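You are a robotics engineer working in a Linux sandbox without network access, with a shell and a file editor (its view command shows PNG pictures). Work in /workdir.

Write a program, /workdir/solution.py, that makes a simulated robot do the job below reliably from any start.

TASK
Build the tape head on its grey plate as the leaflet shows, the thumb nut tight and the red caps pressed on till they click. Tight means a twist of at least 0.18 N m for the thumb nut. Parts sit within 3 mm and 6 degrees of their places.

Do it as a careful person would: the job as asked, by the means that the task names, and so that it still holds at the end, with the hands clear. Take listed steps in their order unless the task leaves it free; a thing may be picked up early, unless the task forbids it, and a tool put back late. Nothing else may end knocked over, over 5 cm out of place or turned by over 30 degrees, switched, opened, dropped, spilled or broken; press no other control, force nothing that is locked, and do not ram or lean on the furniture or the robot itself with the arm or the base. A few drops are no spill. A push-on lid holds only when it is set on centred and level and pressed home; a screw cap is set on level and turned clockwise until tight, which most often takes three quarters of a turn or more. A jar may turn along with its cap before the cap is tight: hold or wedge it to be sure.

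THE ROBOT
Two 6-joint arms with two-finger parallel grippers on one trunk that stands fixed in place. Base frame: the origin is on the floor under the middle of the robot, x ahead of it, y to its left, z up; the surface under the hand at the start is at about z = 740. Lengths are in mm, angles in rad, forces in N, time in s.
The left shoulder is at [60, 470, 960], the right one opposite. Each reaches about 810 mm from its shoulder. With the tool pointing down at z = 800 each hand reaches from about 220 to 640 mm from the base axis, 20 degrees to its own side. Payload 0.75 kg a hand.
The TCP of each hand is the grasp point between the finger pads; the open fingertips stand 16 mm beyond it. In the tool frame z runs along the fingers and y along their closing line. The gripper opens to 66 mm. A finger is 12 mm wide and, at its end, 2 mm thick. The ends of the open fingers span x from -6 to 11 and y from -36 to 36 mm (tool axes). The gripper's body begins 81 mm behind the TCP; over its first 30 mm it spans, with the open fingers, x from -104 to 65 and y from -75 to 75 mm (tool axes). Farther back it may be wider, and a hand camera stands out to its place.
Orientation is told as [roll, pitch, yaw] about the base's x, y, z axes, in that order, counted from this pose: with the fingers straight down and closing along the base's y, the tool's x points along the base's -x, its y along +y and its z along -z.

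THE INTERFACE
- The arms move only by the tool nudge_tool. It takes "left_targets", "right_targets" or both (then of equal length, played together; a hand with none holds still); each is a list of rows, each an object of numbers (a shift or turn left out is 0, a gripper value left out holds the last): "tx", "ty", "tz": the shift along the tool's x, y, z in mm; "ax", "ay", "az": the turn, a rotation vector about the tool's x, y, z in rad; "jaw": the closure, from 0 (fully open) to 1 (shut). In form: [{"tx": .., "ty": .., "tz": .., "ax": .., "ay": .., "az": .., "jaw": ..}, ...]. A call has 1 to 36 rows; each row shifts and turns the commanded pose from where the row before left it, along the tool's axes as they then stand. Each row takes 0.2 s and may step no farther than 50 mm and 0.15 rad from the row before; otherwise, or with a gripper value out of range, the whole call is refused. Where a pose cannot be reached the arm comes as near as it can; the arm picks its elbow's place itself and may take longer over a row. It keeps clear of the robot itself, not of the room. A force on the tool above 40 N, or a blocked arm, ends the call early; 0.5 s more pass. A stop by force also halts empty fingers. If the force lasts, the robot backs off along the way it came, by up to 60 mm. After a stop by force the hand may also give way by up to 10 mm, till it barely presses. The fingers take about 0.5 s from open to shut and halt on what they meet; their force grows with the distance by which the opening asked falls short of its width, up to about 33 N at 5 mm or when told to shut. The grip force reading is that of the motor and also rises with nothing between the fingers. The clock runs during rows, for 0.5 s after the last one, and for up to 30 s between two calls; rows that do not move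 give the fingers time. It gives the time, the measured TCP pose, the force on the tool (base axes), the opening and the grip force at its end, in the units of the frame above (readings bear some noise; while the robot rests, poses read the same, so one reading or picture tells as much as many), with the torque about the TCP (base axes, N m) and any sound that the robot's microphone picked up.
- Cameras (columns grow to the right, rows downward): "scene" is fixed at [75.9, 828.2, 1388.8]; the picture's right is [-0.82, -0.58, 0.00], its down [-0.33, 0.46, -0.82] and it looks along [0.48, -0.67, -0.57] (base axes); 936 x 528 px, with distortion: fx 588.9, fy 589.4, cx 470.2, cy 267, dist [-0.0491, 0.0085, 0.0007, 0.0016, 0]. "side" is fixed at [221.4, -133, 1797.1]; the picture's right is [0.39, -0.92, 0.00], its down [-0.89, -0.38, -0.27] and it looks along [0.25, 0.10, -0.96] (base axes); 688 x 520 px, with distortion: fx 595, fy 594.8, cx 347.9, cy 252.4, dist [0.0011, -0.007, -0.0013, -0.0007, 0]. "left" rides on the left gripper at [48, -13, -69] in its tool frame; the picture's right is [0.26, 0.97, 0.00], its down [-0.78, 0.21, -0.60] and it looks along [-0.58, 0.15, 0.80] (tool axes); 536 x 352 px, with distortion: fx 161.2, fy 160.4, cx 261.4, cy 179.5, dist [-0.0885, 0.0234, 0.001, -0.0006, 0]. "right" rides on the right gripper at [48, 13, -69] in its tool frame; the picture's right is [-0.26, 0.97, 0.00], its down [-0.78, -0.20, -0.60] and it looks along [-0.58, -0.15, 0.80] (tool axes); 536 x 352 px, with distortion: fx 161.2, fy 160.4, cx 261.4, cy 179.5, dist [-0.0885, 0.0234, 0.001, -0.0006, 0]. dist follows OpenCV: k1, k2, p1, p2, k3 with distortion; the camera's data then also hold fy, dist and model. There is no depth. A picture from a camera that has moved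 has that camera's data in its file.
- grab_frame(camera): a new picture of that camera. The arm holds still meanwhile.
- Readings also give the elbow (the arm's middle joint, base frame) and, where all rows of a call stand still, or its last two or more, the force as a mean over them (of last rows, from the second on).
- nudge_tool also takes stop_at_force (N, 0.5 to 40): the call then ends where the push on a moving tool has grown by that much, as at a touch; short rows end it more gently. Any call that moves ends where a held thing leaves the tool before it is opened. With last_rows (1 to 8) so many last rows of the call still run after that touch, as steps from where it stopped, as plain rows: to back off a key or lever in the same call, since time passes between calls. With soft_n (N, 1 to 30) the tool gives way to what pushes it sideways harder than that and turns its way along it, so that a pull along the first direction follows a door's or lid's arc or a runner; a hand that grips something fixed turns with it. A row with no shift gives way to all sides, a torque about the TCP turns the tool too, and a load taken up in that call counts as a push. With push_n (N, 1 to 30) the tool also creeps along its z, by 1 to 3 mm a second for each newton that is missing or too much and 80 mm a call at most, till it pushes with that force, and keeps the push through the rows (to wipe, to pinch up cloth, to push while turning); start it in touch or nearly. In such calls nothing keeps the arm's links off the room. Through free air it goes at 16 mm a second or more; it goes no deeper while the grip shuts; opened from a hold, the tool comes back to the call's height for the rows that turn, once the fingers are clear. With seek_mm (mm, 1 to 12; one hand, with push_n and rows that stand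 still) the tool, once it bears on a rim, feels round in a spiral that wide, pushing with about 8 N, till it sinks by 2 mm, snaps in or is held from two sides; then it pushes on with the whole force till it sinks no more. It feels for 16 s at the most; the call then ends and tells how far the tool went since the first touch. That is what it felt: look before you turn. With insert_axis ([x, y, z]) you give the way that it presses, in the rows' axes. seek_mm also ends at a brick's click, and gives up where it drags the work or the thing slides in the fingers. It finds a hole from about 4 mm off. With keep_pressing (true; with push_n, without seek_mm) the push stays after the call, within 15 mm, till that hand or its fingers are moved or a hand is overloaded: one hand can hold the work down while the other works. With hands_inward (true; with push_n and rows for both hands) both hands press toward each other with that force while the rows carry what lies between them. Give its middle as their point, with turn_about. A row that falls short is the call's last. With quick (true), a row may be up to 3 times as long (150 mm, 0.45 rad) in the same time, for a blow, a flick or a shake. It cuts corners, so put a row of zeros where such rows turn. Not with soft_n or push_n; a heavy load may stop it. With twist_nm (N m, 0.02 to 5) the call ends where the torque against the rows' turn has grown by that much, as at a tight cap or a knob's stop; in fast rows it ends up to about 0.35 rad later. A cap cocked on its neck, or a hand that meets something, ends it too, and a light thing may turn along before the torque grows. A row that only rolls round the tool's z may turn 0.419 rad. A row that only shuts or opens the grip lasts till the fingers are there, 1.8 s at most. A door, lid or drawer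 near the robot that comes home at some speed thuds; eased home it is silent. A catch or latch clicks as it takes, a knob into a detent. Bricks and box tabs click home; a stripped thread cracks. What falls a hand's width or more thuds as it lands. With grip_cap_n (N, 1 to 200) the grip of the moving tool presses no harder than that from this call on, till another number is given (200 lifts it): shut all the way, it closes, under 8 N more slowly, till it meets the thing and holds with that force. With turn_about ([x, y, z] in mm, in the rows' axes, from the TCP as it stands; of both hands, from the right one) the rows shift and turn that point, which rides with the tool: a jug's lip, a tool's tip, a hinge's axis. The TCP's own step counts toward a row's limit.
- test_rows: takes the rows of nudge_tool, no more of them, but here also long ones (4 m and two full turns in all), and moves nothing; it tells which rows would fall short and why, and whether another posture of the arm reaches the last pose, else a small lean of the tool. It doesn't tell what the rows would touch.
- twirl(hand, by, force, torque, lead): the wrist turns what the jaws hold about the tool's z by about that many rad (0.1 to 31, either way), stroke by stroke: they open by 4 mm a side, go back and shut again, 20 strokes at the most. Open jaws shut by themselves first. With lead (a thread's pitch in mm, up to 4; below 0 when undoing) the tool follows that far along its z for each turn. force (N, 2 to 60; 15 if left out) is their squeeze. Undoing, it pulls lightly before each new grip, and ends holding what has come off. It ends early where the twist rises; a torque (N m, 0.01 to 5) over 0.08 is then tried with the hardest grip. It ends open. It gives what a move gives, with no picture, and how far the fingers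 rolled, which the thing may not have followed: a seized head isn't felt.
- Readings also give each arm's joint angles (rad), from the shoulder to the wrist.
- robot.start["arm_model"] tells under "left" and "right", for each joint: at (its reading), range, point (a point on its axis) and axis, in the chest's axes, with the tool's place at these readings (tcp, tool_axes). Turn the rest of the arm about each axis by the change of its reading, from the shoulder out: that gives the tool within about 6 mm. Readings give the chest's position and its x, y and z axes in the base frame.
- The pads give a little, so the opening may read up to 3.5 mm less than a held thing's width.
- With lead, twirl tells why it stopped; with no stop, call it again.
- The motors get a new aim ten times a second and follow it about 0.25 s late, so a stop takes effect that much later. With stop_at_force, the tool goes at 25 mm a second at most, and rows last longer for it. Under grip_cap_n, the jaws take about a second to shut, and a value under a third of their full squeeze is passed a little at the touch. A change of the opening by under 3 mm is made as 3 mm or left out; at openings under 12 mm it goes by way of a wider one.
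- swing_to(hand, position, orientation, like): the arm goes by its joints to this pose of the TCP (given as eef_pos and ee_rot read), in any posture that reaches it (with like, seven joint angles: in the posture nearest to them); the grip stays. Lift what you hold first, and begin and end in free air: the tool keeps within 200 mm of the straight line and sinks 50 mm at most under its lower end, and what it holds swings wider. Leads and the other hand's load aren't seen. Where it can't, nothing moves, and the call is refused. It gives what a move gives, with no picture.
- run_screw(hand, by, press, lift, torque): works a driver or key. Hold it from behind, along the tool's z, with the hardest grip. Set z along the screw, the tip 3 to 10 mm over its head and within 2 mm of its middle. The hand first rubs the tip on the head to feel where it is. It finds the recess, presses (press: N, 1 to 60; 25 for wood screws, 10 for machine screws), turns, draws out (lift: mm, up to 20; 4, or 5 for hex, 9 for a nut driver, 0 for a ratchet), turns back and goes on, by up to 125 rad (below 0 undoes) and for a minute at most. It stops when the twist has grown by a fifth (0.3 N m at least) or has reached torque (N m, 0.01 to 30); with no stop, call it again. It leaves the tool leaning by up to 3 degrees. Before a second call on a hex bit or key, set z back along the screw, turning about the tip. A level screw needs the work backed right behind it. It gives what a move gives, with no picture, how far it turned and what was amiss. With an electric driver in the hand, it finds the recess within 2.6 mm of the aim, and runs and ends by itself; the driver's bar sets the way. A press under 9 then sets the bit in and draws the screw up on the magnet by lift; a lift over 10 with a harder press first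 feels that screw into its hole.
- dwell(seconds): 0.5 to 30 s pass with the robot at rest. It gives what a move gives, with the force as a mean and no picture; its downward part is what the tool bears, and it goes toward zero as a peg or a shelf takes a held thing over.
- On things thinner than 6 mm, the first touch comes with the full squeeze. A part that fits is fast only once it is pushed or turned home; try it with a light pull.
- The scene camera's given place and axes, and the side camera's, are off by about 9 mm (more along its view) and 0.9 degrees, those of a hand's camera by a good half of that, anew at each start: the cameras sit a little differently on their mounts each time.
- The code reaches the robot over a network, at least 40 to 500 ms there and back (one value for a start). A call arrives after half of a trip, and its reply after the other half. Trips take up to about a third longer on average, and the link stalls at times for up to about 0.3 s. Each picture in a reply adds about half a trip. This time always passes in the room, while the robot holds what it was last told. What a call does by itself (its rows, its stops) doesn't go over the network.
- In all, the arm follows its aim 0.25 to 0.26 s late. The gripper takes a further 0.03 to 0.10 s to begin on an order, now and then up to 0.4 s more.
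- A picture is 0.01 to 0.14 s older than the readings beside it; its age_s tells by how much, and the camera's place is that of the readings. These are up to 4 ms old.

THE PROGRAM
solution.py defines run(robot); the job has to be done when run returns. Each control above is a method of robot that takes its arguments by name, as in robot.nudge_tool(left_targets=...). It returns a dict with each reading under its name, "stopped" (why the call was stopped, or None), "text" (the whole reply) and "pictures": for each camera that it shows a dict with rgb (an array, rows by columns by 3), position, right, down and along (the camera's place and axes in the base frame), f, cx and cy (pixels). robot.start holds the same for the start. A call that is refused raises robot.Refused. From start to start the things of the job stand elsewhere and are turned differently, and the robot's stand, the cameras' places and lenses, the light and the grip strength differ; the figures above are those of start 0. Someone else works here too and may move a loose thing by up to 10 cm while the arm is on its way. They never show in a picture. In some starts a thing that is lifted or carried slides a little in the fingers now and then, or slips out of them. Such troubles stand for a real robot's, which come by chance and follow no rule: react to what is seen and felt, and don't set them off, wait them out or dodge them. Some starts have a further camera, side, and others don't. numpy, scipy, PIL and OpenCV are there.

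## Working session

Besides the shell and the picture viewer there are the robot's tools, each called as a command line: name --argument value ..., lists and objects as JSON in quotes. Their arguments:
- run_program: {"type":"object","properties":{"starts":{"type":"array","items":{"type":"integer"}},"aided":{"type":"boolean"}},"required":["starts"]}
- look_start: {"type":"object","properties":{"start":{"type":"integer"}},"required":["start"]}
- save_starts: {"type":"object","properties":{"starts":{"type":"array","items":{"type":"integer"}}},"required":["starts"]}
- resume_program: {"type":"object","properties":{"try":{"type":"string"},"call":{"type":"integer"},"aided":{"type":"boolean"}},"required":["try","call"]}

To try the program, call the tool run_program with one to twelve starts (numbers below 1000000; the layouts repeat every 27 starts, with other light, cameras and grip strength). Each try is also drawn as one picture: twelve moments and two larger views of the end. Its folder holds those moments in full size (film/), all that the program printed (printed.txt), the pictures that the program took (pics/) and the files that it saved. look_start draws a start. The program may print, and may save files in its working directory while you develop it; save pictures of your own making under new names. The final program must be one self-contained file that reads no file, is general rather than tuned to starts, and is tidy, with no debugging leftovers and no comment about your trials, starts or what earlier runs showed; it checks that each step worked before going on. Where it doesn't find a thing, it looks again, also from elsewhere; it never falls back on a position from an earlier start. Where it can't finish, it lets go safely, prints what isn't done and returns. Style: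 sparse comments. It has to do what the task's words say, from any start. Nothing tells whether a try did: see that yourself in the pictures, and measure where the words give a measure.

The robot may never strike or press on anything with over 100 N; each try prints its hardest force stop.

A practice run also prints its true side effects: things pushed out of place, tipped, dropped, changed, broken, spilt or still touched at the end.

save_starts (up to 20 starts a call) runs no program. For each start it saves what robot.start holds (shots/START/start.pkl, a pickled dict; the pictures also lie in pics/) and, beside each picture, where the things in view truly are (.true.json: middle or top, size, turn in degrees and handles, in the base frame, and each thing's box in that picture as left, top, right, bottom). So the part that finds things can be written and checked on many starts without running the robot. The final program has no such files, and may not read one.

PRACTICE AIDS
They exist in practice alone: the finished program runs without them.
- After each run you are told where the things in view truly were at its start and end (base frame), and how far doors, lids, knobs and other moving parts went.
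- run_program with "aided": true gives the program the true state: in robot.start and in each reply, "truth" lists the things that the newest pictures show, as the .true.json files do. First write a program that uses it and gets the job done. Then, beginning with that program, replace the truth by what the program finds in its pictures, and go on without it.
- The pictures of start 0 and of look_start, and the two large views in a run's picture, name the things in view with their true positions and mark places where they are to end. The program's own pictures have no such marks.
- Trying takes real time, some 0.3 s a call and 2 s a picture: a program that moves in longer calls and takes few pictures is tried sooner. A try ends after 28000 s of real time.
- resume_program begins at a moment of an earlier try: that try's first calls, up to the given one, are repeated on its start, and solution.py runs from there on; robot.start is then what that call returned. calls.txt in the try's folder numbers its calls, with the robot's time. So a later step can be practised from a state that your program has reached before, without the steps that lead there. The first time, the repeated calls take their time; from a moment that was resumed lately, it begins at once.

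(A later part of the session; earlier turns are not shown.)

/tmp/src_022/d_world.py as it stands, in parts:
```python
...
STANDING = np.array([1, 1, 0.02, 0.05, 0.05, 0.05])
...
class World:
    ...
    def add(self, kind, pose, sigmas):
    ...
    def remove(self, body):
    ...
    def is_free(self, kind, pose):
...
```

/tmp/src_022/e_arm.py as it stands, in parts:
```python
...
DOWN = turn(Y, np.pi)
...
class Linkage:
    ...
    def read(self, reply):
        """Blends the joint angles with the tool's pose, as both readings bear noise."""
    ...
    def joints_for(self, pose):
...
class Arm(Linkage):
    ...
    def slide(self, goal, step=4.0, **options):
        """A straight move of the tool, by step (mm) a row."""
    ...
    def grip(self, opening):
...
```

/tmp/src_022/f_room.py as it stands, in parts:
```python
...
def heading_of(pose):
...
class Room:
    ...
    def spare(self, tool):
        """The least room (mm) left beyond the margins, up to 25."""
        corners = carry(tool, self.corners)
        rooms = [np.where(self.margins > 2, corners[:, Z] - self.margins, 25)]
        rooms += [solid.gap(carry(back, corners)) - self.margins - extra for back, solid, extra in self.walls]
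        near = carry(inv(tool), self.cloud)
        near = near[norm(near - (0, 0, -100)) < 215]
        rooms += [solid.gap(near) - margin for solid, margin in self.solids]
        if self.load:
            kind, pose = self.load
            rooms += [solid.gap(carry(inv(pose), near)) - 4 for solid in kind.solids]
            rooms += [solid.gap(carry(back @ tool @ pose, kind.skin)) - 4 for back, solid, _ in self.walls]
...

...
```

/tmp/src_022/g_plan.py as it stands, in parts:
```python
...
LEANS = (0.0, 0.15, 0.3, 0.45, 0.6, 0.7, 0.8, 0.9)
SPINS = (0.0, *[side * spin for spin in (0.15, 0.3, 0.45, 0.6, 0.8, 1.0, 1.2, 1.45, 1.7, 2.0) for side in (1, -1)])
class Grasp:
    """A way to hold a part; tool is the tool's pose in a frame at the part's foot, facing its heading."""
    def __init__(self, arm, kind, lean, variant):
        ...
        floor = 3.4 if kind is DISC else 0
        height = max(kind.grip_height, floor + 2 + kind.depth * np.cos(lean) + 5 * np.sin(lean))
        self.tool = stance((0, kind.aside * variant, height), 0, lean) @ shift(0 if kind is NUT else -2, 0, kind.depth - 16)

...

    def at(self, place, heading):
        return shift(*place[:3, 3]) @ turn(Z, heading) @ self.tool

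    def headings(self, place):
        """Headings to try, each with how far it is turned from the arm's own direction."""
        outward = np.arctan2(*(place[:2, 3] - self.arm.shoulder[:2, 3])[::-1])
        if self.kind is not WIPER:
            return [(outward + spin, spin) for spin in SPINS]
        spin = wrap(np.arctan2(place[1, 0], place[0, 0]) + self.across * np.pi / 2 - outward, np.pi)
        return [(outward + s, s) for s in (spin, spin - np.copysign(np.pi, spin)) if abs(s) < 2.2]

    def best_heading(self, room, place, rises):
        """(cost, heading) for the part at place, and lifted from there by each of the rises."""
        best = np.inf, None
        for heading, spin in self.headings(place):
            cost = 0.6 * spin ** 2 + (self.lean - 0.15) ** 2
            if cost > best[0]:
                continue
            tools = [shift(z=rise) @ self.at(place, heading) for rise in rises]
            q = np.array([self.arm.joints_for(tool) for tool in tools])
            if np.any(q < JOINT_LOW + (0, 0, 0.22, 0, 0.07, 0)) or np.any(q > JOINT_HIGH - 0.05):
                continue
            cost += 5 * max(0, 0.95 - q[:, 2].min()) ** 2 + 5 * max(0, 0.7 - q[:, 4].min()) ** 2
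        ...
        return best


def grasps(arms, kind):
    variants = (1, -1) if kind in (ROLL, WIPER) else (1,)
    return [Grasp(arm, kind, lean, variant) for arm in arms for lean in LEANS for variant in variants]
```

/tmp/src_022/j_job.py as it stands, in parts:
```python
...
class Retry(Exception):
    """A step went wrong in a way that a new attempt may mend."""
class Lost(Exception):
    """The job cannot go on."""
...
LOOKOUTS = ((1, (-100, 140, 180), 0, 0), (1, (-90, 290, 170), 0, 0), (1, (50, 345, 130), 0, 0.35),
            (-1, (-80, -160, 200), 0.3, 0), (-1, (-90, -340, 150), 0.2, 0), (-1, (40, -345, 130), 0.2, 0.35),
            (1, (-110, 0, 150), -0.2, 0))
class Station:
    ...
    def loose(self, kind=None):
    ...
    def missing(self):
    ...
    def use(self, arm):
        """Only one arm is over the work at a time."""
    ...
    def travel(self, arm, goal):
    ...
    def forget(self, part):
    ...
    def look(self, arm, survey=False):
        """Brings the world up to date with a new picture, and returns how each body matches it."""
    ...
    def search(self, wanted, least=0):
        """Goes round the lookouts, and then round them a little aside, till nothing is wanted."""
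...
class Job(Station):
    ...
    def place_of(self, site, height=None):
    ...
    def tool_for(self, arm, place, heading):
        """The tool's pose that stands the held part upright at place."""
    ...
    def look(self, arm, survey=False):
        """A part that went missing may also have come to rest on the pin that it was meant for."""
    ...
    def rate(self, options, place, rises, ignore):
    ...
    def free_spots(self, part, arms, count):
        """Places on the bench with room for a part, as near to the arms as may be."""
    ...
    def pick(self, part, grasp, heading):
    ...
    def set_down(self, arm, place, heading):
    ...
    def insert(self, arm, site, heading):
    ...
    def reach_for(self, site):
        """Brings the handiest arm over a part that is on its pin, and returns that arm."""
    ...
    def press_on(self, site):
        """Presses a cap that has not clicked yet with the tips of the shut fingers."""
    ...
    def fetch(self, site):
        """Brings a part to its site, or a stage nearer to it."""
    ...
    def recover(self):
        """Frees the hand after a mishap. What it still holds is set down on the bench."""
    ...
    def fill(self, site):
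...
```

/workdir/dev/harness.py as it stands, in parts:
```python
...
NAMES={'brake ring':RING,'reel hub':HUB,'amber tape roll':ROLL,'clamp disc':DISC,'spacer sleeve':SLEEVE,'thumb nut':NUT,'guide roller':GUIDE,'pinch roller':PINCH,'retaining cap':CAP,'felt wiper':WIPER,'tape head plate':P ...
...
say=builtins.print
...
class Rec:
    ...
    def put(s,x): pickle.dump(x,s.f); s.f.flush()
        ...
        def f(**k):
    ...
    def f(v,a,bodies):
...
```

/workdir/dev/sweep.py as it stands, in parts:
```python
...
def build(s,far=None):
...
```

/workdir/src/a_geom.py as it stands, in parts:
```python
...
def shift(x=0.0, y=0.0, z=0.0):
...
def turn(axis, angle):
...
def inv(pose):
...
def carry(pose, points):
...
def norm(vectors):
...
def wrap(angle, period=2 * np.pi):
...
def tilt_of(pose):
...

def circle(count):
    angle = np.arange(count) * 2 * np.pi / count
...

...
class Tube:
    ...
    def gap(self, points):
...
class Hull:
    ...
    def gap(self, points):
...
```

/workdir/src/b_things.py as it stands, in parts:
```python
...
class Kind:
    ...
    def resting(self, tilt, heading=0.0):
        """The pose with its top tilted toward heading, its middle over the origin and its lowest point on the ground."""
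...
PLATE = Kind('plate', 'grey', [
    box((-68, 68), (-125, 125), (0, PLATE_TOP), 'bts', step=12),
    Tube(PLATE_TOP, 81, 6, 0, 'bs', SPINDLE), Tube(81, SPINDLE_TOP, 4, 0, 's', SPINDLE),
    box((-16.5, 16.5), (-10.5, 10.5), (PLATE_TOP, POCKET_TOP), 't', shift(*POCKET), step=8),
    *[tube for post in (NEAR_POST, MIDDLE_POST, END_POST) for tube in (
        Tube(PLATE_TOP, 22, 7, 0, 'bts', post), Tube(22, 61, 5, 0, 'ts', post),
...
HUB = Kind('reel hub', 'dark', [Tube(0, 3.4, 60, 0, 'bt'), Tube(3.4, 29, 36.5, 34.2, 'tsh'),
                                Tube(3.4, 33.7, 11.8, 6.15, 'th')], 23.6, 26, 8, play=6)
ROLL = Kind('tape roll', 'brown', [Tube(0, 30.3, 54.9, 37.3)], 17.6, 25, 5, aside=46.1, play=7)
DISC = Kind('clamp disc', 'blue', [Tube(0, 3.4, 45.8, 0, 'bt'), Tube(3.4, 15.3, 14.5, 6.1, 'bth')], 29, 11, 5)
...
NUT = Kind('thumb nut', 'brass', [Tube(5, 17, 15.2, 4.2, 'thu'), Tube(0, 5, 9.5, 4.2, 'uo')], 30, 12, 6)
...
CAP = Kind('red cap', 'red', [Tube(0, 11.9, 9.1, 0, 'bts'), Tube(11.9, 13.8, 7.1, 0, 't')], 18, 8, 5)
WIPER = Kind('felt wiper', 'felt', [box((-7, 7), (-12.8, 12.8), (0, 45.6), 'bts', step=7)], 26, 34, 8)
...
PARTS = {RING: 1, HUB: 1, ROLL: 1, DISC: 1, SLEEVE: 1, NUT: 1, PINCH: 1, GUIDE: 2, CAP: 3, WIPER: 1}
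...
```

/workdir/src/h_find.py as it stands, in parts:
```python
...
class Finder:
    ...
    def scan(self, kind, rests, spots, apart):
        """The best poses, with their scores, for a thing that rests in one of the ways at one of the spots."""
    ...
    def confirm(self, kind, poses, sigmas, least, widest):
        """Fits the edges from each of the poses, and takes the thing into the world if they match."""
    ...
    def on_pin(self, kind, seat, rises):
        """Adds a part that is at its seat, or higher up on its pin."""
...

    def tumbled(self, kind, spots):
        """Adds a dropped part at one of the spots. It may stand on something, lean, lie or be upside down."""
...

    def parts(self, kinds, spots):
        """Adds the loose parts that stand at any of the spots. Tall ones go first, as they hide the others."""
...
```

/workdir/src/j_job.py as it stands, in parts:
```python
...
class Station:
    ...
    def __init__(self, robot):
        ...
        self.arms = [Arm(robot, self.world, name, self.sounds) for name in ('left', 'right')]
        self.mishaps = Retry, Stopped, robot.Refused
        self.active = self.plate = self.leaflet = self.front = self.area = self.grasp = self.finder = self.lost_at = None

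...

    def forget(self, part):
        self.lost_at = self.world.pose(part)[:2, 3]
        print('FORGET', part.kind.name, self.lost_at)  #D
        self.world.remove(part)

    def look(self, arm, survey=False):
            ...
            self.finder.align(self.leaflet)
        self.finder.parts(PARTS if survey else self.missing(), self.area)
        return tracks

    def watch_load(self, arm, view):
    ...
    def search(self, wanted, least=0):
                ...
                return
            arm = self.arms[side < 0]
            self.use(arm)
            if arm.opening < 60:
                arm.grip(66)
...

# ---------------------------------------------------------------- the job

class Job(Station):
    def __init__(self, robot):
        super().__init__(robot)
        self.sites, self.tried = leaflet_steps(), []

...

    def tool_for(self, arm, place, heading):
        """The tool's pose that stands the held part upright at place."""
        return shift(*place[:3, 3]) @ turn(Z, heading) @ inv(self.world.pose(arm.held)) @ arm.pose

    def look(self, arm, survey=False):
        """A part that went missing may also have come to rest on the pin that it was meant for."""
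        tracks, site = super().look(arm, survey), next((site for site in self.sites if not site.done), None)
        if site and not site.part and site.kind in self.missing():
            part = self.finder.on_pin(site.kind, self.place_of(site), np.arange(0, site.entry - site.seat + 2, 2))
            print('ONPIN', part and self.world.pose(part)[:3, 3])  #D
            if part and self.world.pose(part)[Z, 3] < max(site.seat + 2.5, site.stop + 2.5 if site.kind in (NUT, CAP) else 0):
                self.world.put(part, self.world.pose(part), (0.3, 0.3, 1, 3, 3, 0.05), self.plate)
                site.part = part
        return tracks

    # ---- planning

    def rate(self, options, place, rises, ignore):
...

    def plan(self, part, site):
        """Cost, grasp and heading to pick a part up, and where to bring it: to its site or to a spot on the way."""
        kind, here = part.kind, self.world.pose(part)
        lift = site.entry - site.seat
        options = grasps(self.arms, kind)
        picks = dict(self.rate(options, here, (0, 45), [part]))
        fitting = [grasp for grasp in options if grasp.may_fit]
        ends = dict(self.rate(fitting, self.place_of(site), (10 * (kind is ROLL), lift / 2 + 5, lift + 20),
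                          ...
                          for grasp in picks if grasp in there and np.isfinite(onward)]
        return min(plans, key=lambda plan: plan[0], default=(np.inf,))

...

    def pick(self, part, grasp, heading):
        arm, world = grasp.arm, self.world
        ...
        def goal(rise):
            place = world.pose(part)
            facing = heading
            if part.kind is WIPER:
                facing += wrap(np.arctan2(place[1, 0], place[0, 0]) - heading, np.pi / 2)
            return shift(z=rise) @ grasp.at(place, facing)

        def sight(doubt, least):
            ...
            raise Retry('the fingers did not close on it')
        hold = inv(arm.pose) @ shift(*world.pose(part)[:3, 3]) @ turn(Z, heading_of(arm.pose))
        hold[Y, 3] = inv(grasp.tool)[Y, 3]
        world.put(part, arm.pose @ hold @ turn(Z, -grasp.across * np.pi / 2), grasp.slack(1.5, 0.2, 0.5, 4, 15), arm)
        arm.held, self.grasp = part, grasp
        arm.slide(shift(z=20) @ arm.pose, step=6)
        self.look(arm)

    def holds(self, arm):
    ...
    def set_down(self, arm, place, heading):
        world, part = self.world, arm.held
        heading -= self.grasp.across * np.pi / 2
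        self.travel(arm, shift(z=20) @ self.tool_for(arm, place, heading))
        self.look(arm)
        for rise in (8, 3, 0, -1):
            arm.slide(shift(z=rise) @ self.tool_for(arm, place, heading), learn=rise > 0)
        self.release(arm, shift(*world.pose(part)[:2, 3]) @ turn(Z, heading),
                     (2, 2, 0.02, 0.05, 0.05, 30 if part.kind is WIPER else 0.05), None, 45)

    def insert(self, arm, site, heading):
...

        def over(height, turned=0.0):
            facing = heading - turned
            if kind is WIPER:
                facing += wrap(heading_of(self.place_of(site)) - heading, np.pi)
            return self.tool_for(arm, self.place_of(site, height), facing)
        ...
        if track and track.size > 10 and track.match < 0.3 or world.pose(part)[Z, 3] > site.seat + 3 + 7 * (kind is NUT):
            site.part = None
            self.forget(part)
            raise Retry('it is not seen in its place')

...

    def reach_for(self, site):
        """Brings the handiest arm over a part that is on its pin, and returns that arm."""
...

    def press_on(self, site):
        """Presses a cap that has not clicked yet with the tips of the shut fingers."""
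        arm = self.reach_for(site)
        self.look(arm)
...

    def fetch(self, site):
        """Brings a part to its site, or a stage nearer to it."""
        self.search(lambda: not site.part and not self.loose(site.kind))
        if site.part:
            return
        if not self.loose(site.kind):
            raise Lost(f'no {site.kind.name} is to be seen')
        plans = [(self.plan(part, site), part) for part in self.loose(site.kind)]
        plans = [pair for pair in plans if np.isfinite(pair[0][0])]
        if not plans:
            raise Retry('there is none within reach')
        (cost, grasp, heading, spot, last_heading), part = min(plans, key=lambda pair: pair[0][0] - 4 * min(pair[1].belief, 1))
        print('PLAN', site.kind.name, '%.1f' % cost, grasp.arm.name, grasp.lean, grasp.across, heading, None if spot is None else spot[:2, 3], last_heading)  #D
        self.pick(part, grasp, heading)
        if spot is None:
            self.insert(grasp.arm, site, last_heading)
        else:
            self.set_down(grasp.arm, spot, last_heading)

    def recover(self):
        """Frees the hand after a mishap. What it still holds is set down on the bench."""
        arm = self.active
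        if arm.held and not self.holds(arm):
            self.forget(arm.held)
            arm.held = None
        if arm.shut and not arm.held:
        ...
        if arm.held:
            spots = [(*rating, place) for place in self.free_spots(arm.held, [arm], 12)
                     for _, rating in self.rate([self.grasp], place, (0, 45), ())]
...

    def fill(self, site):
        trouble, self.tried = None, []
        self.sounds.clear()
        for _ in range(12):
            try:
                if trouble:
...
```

```bash
cd /workdir && cat dev/harness.py dev/expF.py dev/expG.py dev/res.sh dev/build.sh dev/lib.py dev/t53.py; ls runs | tail -30
```

```text
import pickle, time, os
np.set_printoptions(precision=2,suppress=True,linewidth=190)
NAMES={'brake ring':RING,'reel hub':HUB,'amber tape roll':ROLL,'clamp disc':DISC,'spacer sleeve':SLEEVE,'thumb nut':NUT,'guide roller':GUIDE,'pinch roller':PINCH,'retaining cap':CAP,'felt wiper':WIPER,'tape head plate':PLATE}
import builtins
LOG=[]
say=builtins.print
def quiet():
    f=open('debug.txt','w')
    globals()['print']=lambda *a,**k: say(*a,**{**k,'file':f,'flush':True})
class Rec:
    def __init__(s,robot): s.r=robot; s.start=robot.start; s.Refused=robot.Refused; s.n=globals().get('N0',0); s.f=open('log.pkl','wb'); s.put(('start',{},robot.start)); s.truth=robot.start.get('truth'); s.spent={}; s.known={}
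    def put(s,x): pickle.dump(x,s.f); s.f.flush()
    def __getattr__(s,n):
        def f(**k):
            t0=time.time(); r=getattr(s.r,n)(**k); s.spent[n]=round(s.spent.get(n,0)+time.time()-t0,1); s.n+=1; s.put((n,k,r))
            if r.get('truth'): s.truth=r['truth']; s.known.update({(t['name'],tuple(np.round(np.array(t['centre'])/9))):t for t in s.truth})
            extra=[l for l in r.get('text','').split('\n') if l and not l.startswith(('left_','right_','time_s','chest')) and 'joints allow' not in l]
            if extra and n!='grab_frame': print('   <%d %s>'%(s.n,n),' | '.join(extra)[:400])
            return r
        return f
def draw(view,tracks,k=2):
    im=cv2.resize(np.clip(view.rgb,0,255).astype(np.uint8),None,fx=k,fy=k,interpolation=cv2.INTER_CUBIC)
    for t in tracks.values():
        for u,g in zip(t.pixels,t.good): cv2.circle(im,tuple(np.round((u*k+(k-1)/2)*4).astype(int)),2,(255,0,255) if g else (255,255,0),-1,cv2.LINE_AA,2)
    return im[::-1,::-1]

def spy(J,r):
    W=J.world; learn=W.learn
    def f(v,a,bodies):
        before=a.pose; tr=learn(v,a,bodies); d=as_six(inv(before)@a.pose)
        print(r.n,'look',a.name,d,' '.join(f'{b.kind.name.split()[-1]}:{t.size:.0f}/{t.match:.2f}' for b,t in tr.items()))
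        if a.held and a.held in W.bodies: print('     held',W.state[a.held.slots],'w',a.opening,W.pose(a.held)[:3,3]+[0,0,740+a.held.kind.height/2],[(t['centre'],t['tilt']) for t in r.truth or [] if NAMES.get(t['name']) is a.held.kind])
        cv2.imwrite(f'o{r.n:04d}.jpg',draw(v,tr)[...,::-1])
        pickle.dump(dict(n=r.n,hand=a.name,camera=a.camera_at(W.state),tool=a.pose,opening=a.opening,bodies=[(id(b),b.kind.name,W.pose(b),'held' if isinstance(b.parent,Arm) else 'on' if b.parent else 'free') for b in W.bodies]),r.g); r.g.flush()
        return tr
    W.learn=f; r.g=open('poses.pkl','wb')

import io
def _consts(): return {k:v for k,v in globals().items() if isinstance(v,(type,Kind)) and getattr(v,'__module__',None)==Job.__module__ or k=='HAND'}
def dump_job(J,path,extra=None):
    names={id(v):k for k,v in _consts().items()}
    class P(pickle.Pickler):
        def persistent_id(s,o):
            if o is J.robot: return 'robot'
            return names.get(id(o))
    learn=J.world.__dict__.pop('learn',None); J.finder=None
    keep=[(a,a.reply) for a in J.arms]
    for a in J.arms: a.reply={k:v for k,v in a.reply.items() if k!='pictures'}
    with open(path,'wb') as f: P(f).dump((J,extra))
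    for a,x in keep: a.reply=x
    if learn: J.world.learn=learn
def load_job(path,robot):
    C=_consts()
    class U(pickle.Unpickler):
        def persistent_load(s,k): return robot if k=='robot' else C[k]
    J,e=U(open(path,"rb")).load()
    J.world.__dict__.setdefault("dice",np.random.default_rng(0)); J.__dict__.setdefault("tried",[]); J.__dict__.setdefault("sounds",[])
    for a in J.arms: a.sounds=J.sounds
    for a in J.arms: a.__dict__.setdefault("adrift",False); a.__dict__.setdefault("shut",False)
    for s in J.sites: s.caught=s.entry-min(6,(s.entry-s.stop)/2)
    return J,e

def checkpoints(J,r):
    fill=Job.fill
    def f(s,site):
        dump_job(J,f'job{r.n}.pkl'); print('CHECKPOINT',r.n,site.kind.name,'t',J.arms[0].reply['time_s'],J.arms[1].reply['time_s'])
        return fill(s,site)
    Job.fill=f

def report(J,r):
    W=J.world; T=[t for t in r.known.values() if t['name'] in NAMES]; out=[]
    P=W.pose(J.plate); used=set(); errs=[0]
    tp=[t for t in T if t['name']=='tape head plate']
    off=np.r_[P[:2,3]-tp[0]['centre'][:2]] if tp else np.zeros(2)
    for t in T:
        c=[(norm(W.pose(b)[:2,3]-t['centre'][:2]-off),i) for i,b in enumerate(W.bodies) if b.kind is NAMES[t['name']]]
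        if c and min(c)[0]<20: used.add(min(c)[1]); errs.append(min(c)[0])
        else: out.append(f"MISS {t['name']}{t['centre'][:2]}")
    for i,b in enumerate(W.bodies):
        if b.kind in PARTS and i not in used: out.append(f'FALSE {b.kind.name}{W.pose(b)[:2,3]}')
    f=lambda k:[(inv(P)@W.pose(b))[:3,3].round().tolist()+[round(float(heading_of(W.pose(b))),2)] for b in W.bodies if b.kind is k]
    say('REPORT',P[:2,3],'off',off,'yaw %.2f'%heading_of(P),'front %.0f'%(J.front-P[0,3]),'err %.1f'%max(errs),'L',f(LEAFLET),'W',f(WALL),' '.join(out),[k.name for k in J.missing()],flush=True)
def run(robot):
    quiet(); r=Rec(robot); J=Job(r); W=J.world; spy(J,r); checkpoints(J,r)
    try:
        J.find_plate(); J.search(J.missing,least=len(LOOKOUTS))
        for s in J.sites: J.fill(s)
    except (Lost,*J.mishaps) as t: say('Stopped',t)
    J.leave(); pickle.dump(LOG,open('follow.pkl','wb')); say([s.kind.name for s in J.sites if not s.done])
N0=200
def run(robot):
    quiet(); r=Rec(robot); J,_=load_job('/workdir/runs/022_start122/job200.pkl',r); W=J.world; L,R=J.arms; spy(J,r)
    def drops(s,arm,site,heading):
        nut=arm.held; off=np.r_[W.pose(J.plate)[:2,3]-(435,78),-740]
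        for k,(h,lean) in enumerate([(45,.6),(45,.9),(45,1.1),(45,1.2),(45,1.2),(45,1.2),(45,1.3),(45,1.2),(45,1.2),(45,1.2),(45,1.2)]):
            arm.held=None; W.remove(nut); J.travel(arm,stance((490,430,h+10+10*lean),-1.4,lean)); arm.grip(60)
            J.travel(arm,stance((420,420,160),0,0)); W.learn(arm.view(),arm,W.bodies)
            t=[t for t in r.truth if t['name']=='thumb nut']
            if not t: say('gone'); raise Over
            t=t[0]; c=t['centre']+off; say(k,h,lean,r.n,t['centre'],t['tilt'],t['yaw'])
            if abs(t['tilt'])>5:
                for d,hd,ln in(((-30,0,90),0,0),((0,0,50),-.9,.15),((0,0,25),-.3,.3)):
                    J.travel(arm,stance(c+d,hd,ln)); W.learn(arm.view(),arm,W.bodies)
            hd=-.3+.5*(k%3-1)
            J.travel(arm,stance(c+(0,0,45),hd,0)); W.learn(arm.view(),arm,W.bodies)
            c=[t for t in r.truth if t['name']=='thumb nut'][0]['centre']+off
            g=stance(c+(0,0,11),hd,0); arm.slide(g); arm.settle(g,1); arm.grip(0)
            nut=W.add(NUT,shift(*c[:2]),np.ones(6)); W.put(nut,shift(*c[:2]),np.ones(6)*.01,arm); arm.held=nut; nut.kind=Kind('x','brass',[Tube(0,17,15,0,'t')])
            arm.slide(shift(z=20)@arm.pose,step=6)
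        raise Over
    Job.insert=drops; J.mishaps=()
    try: J.fill(J.sites[5])
    except Exception as e: say(repr(e))
#!/bin/sh
# res.sh RUN N LAST 'extra code'
cd /workdir; cat > dev/expR.py <<F
N0=$2
def run(robot):
    quiet(); r=Rec(robot); J,_=load_job('/workdir/runs/$1/job$2.pkl',r); W=J.world; L,R=J.arms; spy(J,r); checkpoints(J,r)
    $4
    try:
        for s in J.sites[:$3]:
            if not s.done: J.fill(s)
    except (Lost,*J.mishaps) as t: say('Stopped',t)
    J.leave(); say([s.kind.name for s in J.sites if not s.done])
F
sh dev/build.sh expR
#!/bin/sh
cd /workdir
if [ -n "$1" ]; then cat src/[a-y]_*.py dev/harness.py dev/$1.py > solution.py; else cat src/[a-z]_*.py | grep -v '#D$' > solution.py; fi
python3 -m py_compile solution.py
import glob,sys,os
os.environ.setdefault('OPENBLAS_NUM_THREADS','1')
exec(compile(''.join(open(f).read() for f in sorted(glob.glob('/workdir/src/[a-y]_*.py'))+['/workdir/dev/harness.py']),'src','exec'))
import common as C
from logs import stream

class Refused(Exception): pass
class Dummy: Refused=Refused
def job(run,n): return load_job(f'/workdir/runs/{run}/job{n}.pkl',Dummy())[0]

KINDS={k.name:k for k in (*PARTS,PLATE,LEAFLET,WALL)}
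class Fixed(Linkage):
    def camera_at(s,state): return s.cam0@change(state[s.free])
    def pose_at(s,state,q=None): return s.camera_at(state)@inv(s.cam0)@s.tool0
def poses(run):
    P={}
    with open(f'/workdir/runs/{run}/poses.pkl','rb') as f:
        try:
            while True: p=pickle.load(f); P[p['n']]=p
        except EOFError: pass
    return P
def scenes(run,ns=None,skip=()):
    """yields n, world, arm, view, truth (in the world's frame) for logged looks"""
    P=poses(run); reply=None; off=np.array([0,0,-740.]); n0=None
    with open(f'/workdir/runs/{run}/log.pkl','rb') as f:
        src=open(f'/workdir/runs/{run}/solution.py').read(); i=int(src.split('\nN0=')[1].split()[0]) if '\nN0=' in src else 0; i-=1
        while True:
            try: n,k,r=pickle.load(f)
            except EOFError: return
            i+=1
            if 'left_eef_pos' in r: reply=r
            if n!='grab_frame' or i not in P: continue
            p=P[i]; pl=[b[2] for b in p['bodies'] if b[1]=='plate']; tp=[x for x in r.get('truth') or [] if x['name']=='tape head plate']
            if pl and tp: off=np.r_[pl[0][:2,3]-tp[0]['centre'][:2],-740]
            if ns is not None and i not in ns:
                if i>max(ns): return
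                continue
            W=World(); A=Fixed(W,k['camera']); A.read(reply); A.free=A.slots=W.new_slots([.3,.3,.3,1,1,1]); A.cam0=p['camera']; A.tool0=p['tool']
            for _,name,pose,how in p['bodies']:
                if name in KINDS and name not in skip: b=W.add(KINDS[name],pose,np.full(6,.05)); b.how=how
            yield i,W,A,View(r['pictures'][k['camera']]),[{**t,'c':t['centre']+off} for t in r.get('truth') or []]
"""t53.py RUN NAME n..: the tumbled finder on logged looks"""
import sys; sys.path.insert(0,'/workdir/dev')
from lib import *
import lib
if not os.environ.get('V'): lib.print=lambda *a,**k:None
run,name=sys.argv[1:3]; K=NAMES[name]; tiles=[]
for n,W,A,V,T in scenes(run,set(map(int,sys.argv[3:])),skip=(K.name,)):
    t=min([t for t in T if t['name']==name],key=lambda t:norm(t['c']-A.tool0[:3,3])); x,y=t['c'][:2]; t0=time.time()
    F=Finder(W,A,V); b=F.tumbled(K,grid((x-100,x+100),(y-100,y+100),3).reshape(-1,3))
    if not b: say(n,'none',t['tilt']); continue
    P=W.pose(b); tr=W.fit(V,A,[b],widest=2)[2]; k=tr[b]
    say(n,'true tilt',t['tilt'],'found %.0f dir %.0f'%(np.degrees(tilt_of(P)),np.degrees(np.arctan2(P[1,2],P[0,2]))),'centre err',carry(P,np.array([0,0,K.height/2]))-t['c'],'%d/%d %.2f'%(k.good.sum(),k.count,k.match),'%.1fs'%(time.time()-t0))
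    z=max(2,int(90/(np.ptp(k.pixels,axis=0).max()/2.4+1e-9))); z=min(z,8); im=draw(V,tr,z); u=(np.array([V.columns,V.rows])-k.pixels.mean(0))*z; tiles.append(cv2.getRectSubPix(np.ascontiguousarray(im[...,::-1]),(320,320),tuple(map(float,u))))
while len(tiles)%4: tiles.append(np.zeros_like(tiles[0]))
cv2.imwrite('/tmp/m.png',np.vstack([np.hstack(tiles[i:i+4]) for i in range(0,len(tiles),4)]))
018_start6
019_start0
020_start100
020_start101
020_start102
020_start103
020_start104
020_start105
020_start106
020_start107
020_start108
020_start109
020_start110
020_start111
021_start106
022_start120
022_start121
022_start122
022_start123
022_start124
022_start125
022_start126
022_start127
022_start128
022_start129
022_start130
022_start131
023_start122
024_start122
025_start122
```

```bash
cd /workdir && cp -r src /tmp/src_025 && python3 - <<'E'
import re
def sub(path, old, new, n=1):
    s=open(path).read()
    assert s.count(old)==n, (path, old, s.count(old))
    open(path,'w').write(s.replace(old,new))

# geometry
sub('src/a_geom.py','''def circle(count):''','''def astray(pose):
    """Whether a part does not stand plainly on the bench."""
    return tilt_of(pose) > 0.12 or pose[Z, 3] > 3


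def circle(count):''')

# room
sub('src/f_room.py','''rooms = [np.where(self.margins > 2, corners[:, Z] - self.margins, 25)]''',
 '''rooms = [np.where((self.margins > 2) | (corners[:, Z] < 0.5), corners[:, Z] - self.margins, 25)]''')

# plan
sub('src/g_plan.py','''        height = max(kind.grip_height, floor + 2 + kind.depth * np.cos(lean) + 5 * np.sin(lean))
''','''        height = max(kind.grip_height, floor + 2 + kind.depth * abs(np.cos(lean)) + 5 * abs(np.sin(lean)))
        height = np.interp(abs(lean), (1, 2.2), (height, kind.height - height))
''')
s=open('src/g_plan.py').read()
a=s.index('    def at(self, place, heading):'); b=s.index('            q = np.array([self.arm.joints_for(tool)')
s=s[:a]+'''    def at(self, place, heading):
        return place @ turn(Z, heading) @ self.tool

    def headings(self, place, outward):
        """The headings to try, in the place's own axes."""
        if self.kind is WIPER:
            return np.array([0, np.pi]) + self.across * np.pi / 2
        if tilt_of(place) > 0.12:
            return np.arctan2(place[Z, Y], place[Z, X]) + np.arange(32) * np.pi / 16
        return outward - heading_of(place) + np.array(SPINS)

    def best_heading(self, room, place, rises):
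        """(cost, heading) for the part at place, and lifted from there by each of the rises."""
        best, outward = (np.inf, None), np.arctan2(*(place[:2, 3] - self.arm.shoulder[:2, 3])[::-1])
        for heading in self.headings(place, outward):
            tool = self.at(place, heading)
            spin, lean, slant = wrap(heading_of(tool) - outward), tilt_of(tool @ DOWN), abs(tool[Z, Y])
            cost = 0.6 * spin ** 2 + (lean - 0.15) ** 2 + 10 * slant ** 2
            if cost > best[0] or abs(spin) > 2.2 or lean > 1.05 or slant > 0.25:
                continue
            tools = [shift(z=rise) @ tool for rise in rises]
'''+s[b:]
s=s.replace('''def grasps(arms, kind):
    variants = (1, -1) if kind in (ROLL, WIPER) else (1,)
    return [Grasp(arm, kind, lean, variant) for arm in arms for lean in LEANS for variant in variants]
''','''def grasps(arms, kind, all_round=False):
    variants, steps = (1, -1) if kind in (ROLL, WIPER) else (1,), 6 if kind.radius > 20 else 16
    leans = np.arange(-steps, steps + 1) * 0.15 if all_round else LEANS
    return [Grasp(arm, kind, lean, variant) for arm in arms for lean in leans for variant in variants]
''')
open('src/g_plan.py','w').write(s.rstrip('\n')+'\n\n')

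# finder
s=open('src/h_find.py').read()
a=s.index('    def tumbled(self, kind, spots):'); b=s.index('    def parts(self, kinds, spots):')
s=s[:a]+'''    def landing(self, spots, reach):
        """The spots within reach of the camera, each raised onto the highest broad surface there."""
        spots = spots[norm(spots - inv(self.back)[:3, 3]) < reach]
        for body in self.world.bodies:
            if body.kind in (PLATE, HUB, ROLL, DISC):
                pose, slab = self.world.pose(body), body.kind.solids[0]
                level = spots * (1, 1, 0) + (0, 0, pose[Z, 3] + slab.skin[:, Z].max())
                onto = (slab.gap(carry(inv(pose), level)) < 1) & (level[:, Z] > spots[:, Z])
                spots[onto] = level[onto]
        return spots

    def tumbled(self, kind, spots):
        """Adds a part that has fallen. It may stand on something, lean, lie or be upside down."""
        world, spots, sigmas = self.world, self.landing(spots, min(500, 22 * kind.radius + 60)), (4, 4, 4, 150, 150, 0.05)
        tilts = (0.2, 0.45, 0.7) if kind.radius > 20 else (0.4, 0.8, 1.2, 1.6)
        rests = [np.eye(4)] + [kind.resting(tilt, heading) for tilt in tilts for heading in np.arange(8) * np.pi / 4]
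        poses = [pose for rest in rests for score, pose in self.scan(kind, [rest], spots, 2.8)[:2] if score > 0.4]
        part = self.confirm(kind, poses, sigmas, 0.55, 7) if poses else None
        if part and kind is NUT:
            pose = world.pose(part)
            world.remove(part)
            part = self.confirm(kind, [pose, *[pose @ shift(z=z) @ turn(X, np.pi) for z in (18, 22)]], sigmas, 0.55, 4)
        if part: print('TUMBLED', kind.name, world.pose(part)[:3, 3], 'tilt %.2f' % tilt_of(world.pose(part)))  #D
        if part and not astray(world.pose(part)):
            world.put(part, shift(*world.pose(part)[:2, 3]), 3 * STANDING)
        return part

'''+s[b:]
open('src/h_find.py','w').write(s)

J='src/j_job.py'
sub(J,'''        self.mishaps = Retry, Stopped, robot.Refused
''','''        self.mishaps, self.fallen = (Retry, Stopped, robot.Refused), set()
''')
sub(J,'''    def forget(self, part):
        self.lost_at = self.world.pose(part)[:2, 3]
        print('FORGET', part.kind.name, self.lost_at)  #D
        self.world.remove(part)
''','''    def forget(self, part, fell=False):
        self.lost_at = self.world.pose(part)[:2, 3]
        print('FORGET', part.kind.name, self.lost_at, fell)  #D
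        self.world.remove(part)
        if fell:
            self.fallen.add(part.kind)
''')
sub(J,'''        self.finder.parts(PARTS if survey else self.missing(), self.area)
        return tracks
''','''        for kind in self.missing():
            if kind in self.fallen:
                self.find_fallen(kind)
        self.finder.parts(PARTS if survey else self.missing(), self.area)
        return tracks

    def find_fallen(self, kind):
        if kind is not WIPER:
            self.finder.tumbled(kind, self.area)
''')
sub(J,'''                return
            arm = self.arms[side < 0]
''','''                return
            if count == len(LOOKOUTS) and not least:
                self.fallen.update(self.missing())
            arm = self.arms[side < 0]
''')
s=open(J).read()
a=s.index('    def tool_for(self, arm, place, heading):'); b=s.index('    # ---- planning')
s=s[:a]+'''    def tool_for(self, arm, place, heading):
        """The tool's pose that brings the held part to place."""
        return place @ turn(Z, heading - self.grasp.across * np.pi / 2) @ inv(self.world.pose(arm.held)) @ arm.pose

    def find_fallen(self, kind):
        """A part may also have come to rest on the pin that it was meant for."""
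        site, part = next(site for site in self.sites if not site.done), None
        if site.kind is kind and not site.part:
            part = self.finder.on_pin(kind, self.place_of(site), np.arange(0, site.entry - site.seat + 2, 2))
            print('ONPIN', part and self.world.pose(part)[:3, 3])  #D
        if not part:
            super().find_fallen(kind)
        elif self.world.pose(part)[Z, 3] < (site.stop if kind in (NUT, CAP) else site.seat) + 2.5:
            self.world.put(part, self.world.pose(part), (0.3, 0.3, 1, 3, 3, 0.05), self.plate)
            site.part = part

'''+s[b:]
open(J,'w').write(s)
sub(J,'''    def plan(self, part, site):
        """Cost, grasp and heading to pick a part up, and where to bring it: to its site or to a spot on the way."""
        kind, here = part.kind, self.world.pose(part)
        lift = site.entry - site.seat
        options = grasps(self.arms, kind)
        picks = dict(self.rate(options, here, (0, 45), [part]))
''','''    def plan_rest(self, part, picks):
        """A plan that leaves a part on the bench: upright, else so that it falls upright, else on its side."""
        spots = self.free_spots(part, {grasp.arm for grasp in picks} or self.arms, 8)
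        for tilt in 0, 0.4, 0.8, 1.75:
            places = [spot @ part.kind.resting(tilt, k * np.pi / 4) for spot in spots for k in range(8 if tilt else 1)]
            plans = [(picks[grasp][0] + cost, grasp, picks[grasp][1], place, heading)
                     for place in places for grasp, (cost, heading) in self.rate(picks, place, (0, 45), [part])]
            if plans:
                return min(plans, key=lambda plan: plan[0])
        return NO_PLAN

    def plan(self, part, site):
        """Cost, grasp and heading to pick a part up, and where to bring it: to its site or to a spot on the way."""
        kind, here = part.kind, self.world.pose(part)
        lift = site.entry - site.seat
        options = grasps(self.arms, kind, astray(here))
        picks = dict(self.rate(options, here, (0, 45), [part]))
        if astray(here):
            return self.plan_rest(part, picks)
''')
sub(J,'''        return min(plans, key=lambda plan: plan[0], default=(np.inf,))''','''        return min(plans, key=lambda plan: plan[0], default=NO_PLAN)''')
sub(J,'''# ---------------------------------------------------------------- the job

''','''# ---------------------------------------------------------------- the job

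NO_PLAN = np.inf, None, None, None, None


''')
sub(J,'''    def pick(self, part, grasp, heading):''','''    def pick(self, part, grasp, heading, lift):''')
sub(J,'''            place = world.pose(part)
            facing = heading
            if part.kind is WIPER:
                facing += wrap(np.arctan2(place[1, 0], place[0, 0]) - heading, np.pi / 2)
            return shift(z=rise) @ grasp.at(place, facing)
''','''            return shift(z=rise) @ grasp.at(world.pose(part), heading)
''')
sub(J,'''        hold = inv(arm.pose) @ shift(*world.pose(part)[:3, 3]) @ turn(Z, heading_of(arm.pose))
''','''        hold = inv(arm.pose) @ world.pose(part)
        hold = hold @ turn(Z, heading_of(inv(hold)))
''')
sub(J,'''        arm.slide(shift(z=20) @ arm.pose, step=6)
        self.look(arm)
''','''        arm.slide(shift(z=lift) @ arm.pose, step=6)
        track = self.look(arm).get(part)
        if part.kind is NUT and track and track.match < 0.5:
            self.fallen.add(NUT)
            raise Retry('it is held askew')
''')
sub(J,'''        world, part = self.world, arm.held
        heading -= self.grasp.across * np.pi / 2
''','''        world, part = self.world, arm.held
''')
sub(J,'''shift(*world.pose(part)[:2, 3]) @ turn(Z, heading),
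''','''shift(*world.pose(part)[:2, 3]) @ turn(Z, heading_of(world.pose(part))),
''')
sub(J,'''        heading -= self.grasp.across * np.pi / 2

        def over(height, turned=0.0):
            facing = heading - turned
            if kind is WIPER:
                facing += wrap(heading_of(self.place_of(site)) - heading, np.pi)
            return self.tool_for(arm, self.place_of(site, height), facing)
''','''
        def over(height, turned=0.0):
            return self.tool_for(arm, self.place_of(site, height), heading - turned)
''')
sub(J,'''            site.part = None
            self.forget(part)
''','''            site.part = None
            self.forget(part, fell=True)
''')
s=open(J).read()
a=s.index('    def reach_for(self, site):'); b=s.index('    def press_on(self, site):')
s=s[:a]+'''    def reach_for(self, part, rises=(5, 25)):
        """Brings the handiest arm over a part, and returns that arm."""
        half = np.array([0, 0, part.kind.height / 2])
        place = shift(*carry(self.world.pose(part), half) - half)
        options = [grasp for grasp in grasps(self.arms, part.kind) if grasp.may_fit or not part.parent]
        options = dict(self.rate(options, place, rises, [part]))
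        if not options:
            raise Retry('it is out of reach')
        grasp = min(options, key=lambda option: options[option][0])
        self.use(grasp.arm)
        self.travel(grasp.arm, shift(z=rises[-1]) @ grasp.at(place, options[grasp][1]))
        return grasp.arm

    def examine(self, part):
        """How a part has fallen shows only from close by, so it is found anew from there."""
        arm = self.reach_for(part, (50,))
        arm.grip(66)
        self.forget(part)
        self.look(arm)

'''+s[b:]
s=s.replace('self.reach_for(site)','self.reach_for(site.part)')
a=s.index('    def fetch(self, site):'); b=s.index('    def recover(self):')
s=s[:a]+'''    def fetch(self, site):
        """Brings a part to its site, or a stage nearer to it."""
        self.search(lambda: not site.part and not self.loose(site.kind))
        if not site.part and not self.loose(site.kind):
            raise Lost(f'no {site.kind.name} is to be seen')
        for part in self.loose(site.kind):
            if site.kind in self.fallen and part in self.world.bodies:
                self.examine(part)
        if site.part:
            return
        plans = [(*self.plan(part, site), part) for part in self.loose(site.kind)]
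        plans = [plan for plan in plans if np.isfinite(plan[0])]
        if not plans:
            raise Retry('there is none within reach')
        cost, grasp, heading, spot, last_heading, part = min(plans, key=lambda plan: plan[0] - 4 * min(plan[-1].belief, 1))
        print('PLAN', site.kind.name, '%.1f' % cost, grasp.arm.name, grasp.lean, grasp.across, heading, None if spot is None else (spot[:2, 3], tilt_of(spot)), last_heading)  #D
        to_pin_top = (self.place_of(site, site.entry) - self.world.pose(part))[:3, 3]
        self.pick(part, grasp, heading, 20 + max(0, to_pin_top[Z]) * (norm(to_pin_top[:2]) < 15))
        if spot is None:
            self.insert(grasp.arm, site, last_heading)
        else:
            self.set_down(grasp.arm, spot, last_heading)

'''+s[b:]
a=s.index('            spots = [(*rating, place) for place in self.free_spots(arm.held, [arm], 12)'); b=s.index('    def fill(self, site):')
s=s[:a]+'''            *_, place, heading = self.plan_rest(arm.held, {self.grasp: (0, None)})
            if place is None:
                raise Retry('there is no room to set it down')
            self.set_down(arm, place, heading)

'''+s[b:]
s=s.replace("            self.forget(arm.held)\n","            self.forget(arm.held, fell=True)\n").replace("for _ in range(12):\n            try:","for _ in range(18):\n            try:")
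open(J,'w').write(s)
sub('dev/harness.py','J.__dict__.setdefault("tried",[]);','J.__dict__.setdefault("tried",[]); J.__dict__.setdefault("fallen",set());')
E
sh dev/build.sh && sh dev/build.sh expF && cat dev/sweep.py | head -50
```

```text
from lib import *
class Still(Dummy):
    def __init__(s,start): s.start=start
def layout(s):
    T=[t for k in (s,s+27) if k<40 for t in C.truth(k)]; out=[]
    for t in T:
        if not any(u['name']==t['name'] and norm(np.subtract(u['centre'],t['centre']))<9 for u in out): out.append(t)
    return out
def build(s,far=None):
    T=layout(s); J=Job(Still(C.start(s))); W=J.world
    for t in T:
        if t['name'] in NAMES:
            k=NAMES[t['name']]; yaw=np.radians(t['yaw']) if k is WIPER else 0
            b=W.add(k,shift(*t['centre'][:2])@turn(Z,yaw),np.full(6,.1))
            if k is PLATE: J.plate=b
    if not J.plate: return None
    c=W.pose(J.plate)[:3,3]; L=[t for t in T if t['name']=='leaflet' and 0<t['centre'][1]<250]
    t=L[0] if L else dict(centre=c+(160,0,0),yaw=-90)
    W.add(LEAFLET,shift(*t['centre'][:2])@turn(Z,np.radians(t['yaw']+90))@shift(-72.5),np.full(6,.1))
    W.add(WALL,shift(c[0]+248),np.full(6,.1)); J.front=c[0]-173
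    return J
def go(J,a,goal,load=None,opening=66):
    q=a.joints_for(a.reachable(goal)); r=Room(J.world,a,opening,load,ignore=[b for b in J.world.bodies if getattr(b,'gone',0)]).route(a.q,q); a.q=q
    return '-' if r is None else str(len(r))
def sweep(s):
    J=build(s)
    if not J: print(s,'no plate'); return
    W=J.world; out=[]; act=None
    for a in J.arms: a.q=a.joints_for(J.home(a))
    for site in J.sites:
        for _ in range(3):
            plans=[(J.plan(p,site),p) for p in J.loose(site.kind)]
            if not plans: out.append(f'{site.kind.name} missing'); break
            pl,part=min(plans,key=lambda x:x[0][0])
            if not np.isfinite(pl[0]): out.append(f'!!{site.kind.name} NOPLAN {W.pose(part)[:2,3]}'); W.put(part,J.place_of(site),np.full(6,.1),J.plate); site.part=part; break
            cost,g,h,spot,h2=pl; a=g.arm; t=''
            if act not in(None,a): t+=go(J,act,J.home(act))+','
            act=a
            t+=go(J,a,shift(z=45)@g.at(W.pose(part),h),None,g.opening)
            a.q=a.joints_for(shift(z=20)@g.at(W.pose(part),h)); part.gone=1
            load=(part.kind,inv(g.tool))
            dest=J.place_of(site,site.entry) if spot is None else spot
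            t+=','+go(J,a,shift(z=20)@g.at(dest,h2),load,g.width); part.gone=0
            if cost>3.2 or '-' in t: out.append(f'{"!!" if "-" in t else ""}{site.kind.name.split()[-1]}:{cost:.1f}{a.name[0]}{g.lean}{"R" if spot is not None else ""}[{t}]')
            if spot is None: W.put(part,J.place_of(site),np.full(6,.1),J.plate); site.part=part; break
            W.put(part,spot,np.full(6,.1)); a.q=a.joints_for(shift(z=45)@g.at(dest,h2))
    print(s,W.pose(J.plate)[:2,3],' '.join(out),flush=True)
if __name__=='__main__':
    for s in eval(sys.argv[1]): sweep(s)
```

```bash
cd /workdir/dev && nproc && (time python3 sweep.py "range(0,27,3)") 2>&1 | cut -c1-200; cat > t54.py <<'E'
"""offline: righting plans for random tumbled poses"""
from sweep import *
rng=np.random.default_rng(int(sys.argv[1])); K=NAMES[sys.argv[2]]
for trial in range(int(sys.argv[3])):
    s=int(rng.integers(27)); J=build(s); W=J.world
    site=next(x for x in J.sites if x.kind is K)
    for x in J.sites[:J.sites.index(site)]:
        p=J.loose(x.kind)[0]; W.put(p,J.place_of(x),np.full(6,.1),J.plate); x.part=p
    part=J.loose(K)[0]; c=W.pose(part)[:3,3]; tilt=rng.choice(eval(sys.argv[4]))
    W.remove(part)
    for _ in range(100):
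        pose=shift(*(c[:2]+rng.normal(0,30,2)))@K.resting(tilt,rng.uniform(0,6.28))@turn(Z,rng.uniform(0,6))
        if W.is_free(K,pose) and pose[0,3]>J.front+15: break
    part=W.add(K,pose,np.full(6,.1)); out=[]; t0=time.time()
    for _ in range(4):
        cost,g,h,spot,h2=J.plan(part,site)
        if g is None: out.append('NOPLAN'); break
        wl=lambda T: np.arcsin(-T[Z,X])
        out.append('%s%.2f(%.2f->%s) %.1f'%(g.arm.name[0],g.lean,wl(g.at(W.pose(part),h)),'site' if spot is None else '%.2f t%.2f'%(wl(g.at(spot,h2)),tilt_of(spot)),cost))
        if spot is None: break
        W.put(part,spot if tilt_of(spot)>1 else shift(*spot[:2,3]),np.full(6,.1))
    say(s,pose[:2,3].round(),'tilt %.2f'%tilt,' | '.join(out),'%.0fs'%(time.time()-t0),flush=True)
E
python3 t54.py 0 "thumb nut" 14 "[.5,.8,1.2,1.57,3.14,3.14,2.4]" & python3 t54.py 1 "reel hub" 6 "[.15,.3,.5]" > /tmp/h.txt & python3 t54.py 2 "amber tape roll" 6 "[.15,.3,.5]" > /tmp/r.txt; wait; cat /tmp/h.txt /tmp/r.txt
```

```text
2
0 [535.  78.] roller:3.3r0.3R[13,10]
3 [485. 128.] 
6 [435.  78.] 
9 [435.  78.] 
12 [435.  78.] 
15 [435.  78.] 
18 [485.  78.] 
21 [435.  78.] 
24 [485. 178.] 

real	2m56.818s
user	2m54.939s
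sys	0m0.189s
22 [ 425. -257.] tilt 3.14 r-2.40(0.74->-0.65 t1.75) 1.2 | r-1.05(0.70->-0.65 t0.40) 1.2 | r0.00(0.00->0.00 t0.00) 1.6 | l0.15(0.15->site) 0.0 8s
17 [ 396. -289.] tilt 2.40 r-2.40(0.00->-0.65 t1.75) 0.3 | r-1.05(0.69->-0.65 t0.40) 1.3 | r0.00(0.00->0.00 t0.00) 1.6 | l0.15(0.15->site) 0.0 8s
7 [ 606. -379.] tilt 3.14 r-2.40(0.74->-0.65 t1.75) 1.3 | r-1.20(0.54->-0.80 t0.40) 4.5 | r0.15(0.15->0.15 t0.00) 1.6 | l0.15(0.15->site) 0.0 4s
22 [ 415. -291.] tilt 0.80 r0.15(-0.65->0.15 t0.00) 1.5 | r0.15(0.15->0.15 t0.00) 1.6 | l0.15(0.15->site) 0.0 4s
10 [ 465. -376.] tilt 0.50 r-0.30(0.19->-0.30 t0.00) 0.3 | r0.00(0.00->0.00 t0.00) 1.6 | l0.15(0.15->site) 0.0 4s
12 [402. 336.] tilt 0.30 l0.00(-0.30->0.00 t0.00) 0.0 | l0.00(0.00->site) 0.2 2s
23 [371. 328.] tilt 0.30 l-0.30(-0.02->-0.30 t0.00) 0.2 | l0.00(0.00->site) 0.2 2s
23 [396. 295.] tilt 0.50 l0.15(-0.35->0.15 t0.00) 0.9 | l0.00(0.00->site) 0.2 3s
3 [488. 434.] tilt 0.30 l0.15(-0.10->0.15 t0.00) 0.6 | l0.15(0.15->site) 0.1 2s
0 [421. 364.] tilt 0.50 l0.15(-0.35->0.15 t0.00) 0.1 | l0.15(0.15->site) 0.3 1s
2 [437. 314.] tilt 0.50 l0.15(-0.34->0.15 t0.00) 1.0 | l0.15(0.15->site) 0.3 2s
22 [617. 420.] tilt 0.15 l0.30(0.16->0.30 t0.00) 0.3 | l0.15(0.15->site) 0.9 5s
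21 [563. 451.] tilt 0.50 l-0.30(0.19->-0.30 t0.00) 1.0 | l0.15(0.15->site) 0.9 4s
8 [587. 412.] tilt 0.30 l-0.15(0.13->-0.15 t0.00) 0.5 | l0.15(0.15->site) 0.9 5s
5 [400. 270.] tilt 0.30 l-0.30(0.00->-0.30 t0.00) 0.1 | l0.00(0.00->site) 1.0 3s
8 [599. 432.] tilt 0.30 l0.00(0.21->0.00 t0.00) 1.1 | l0.15(0.15->site) 0.9 3s
24 [684. 484.] tilt 0.50 NOPLAN 0sTraceback (most recent call last):
  File "/workdir/dev/t54.py", line 5, in <module>
    s=int(rng.integers(27)); J=build(s); W=J.world
                                           ^^^^^^^
AttributeError: 'NoneType' object has no attribute 'world'
```

```bash
cd /workdir && sh dev/build.sh expF
```

```text
(no output)
```

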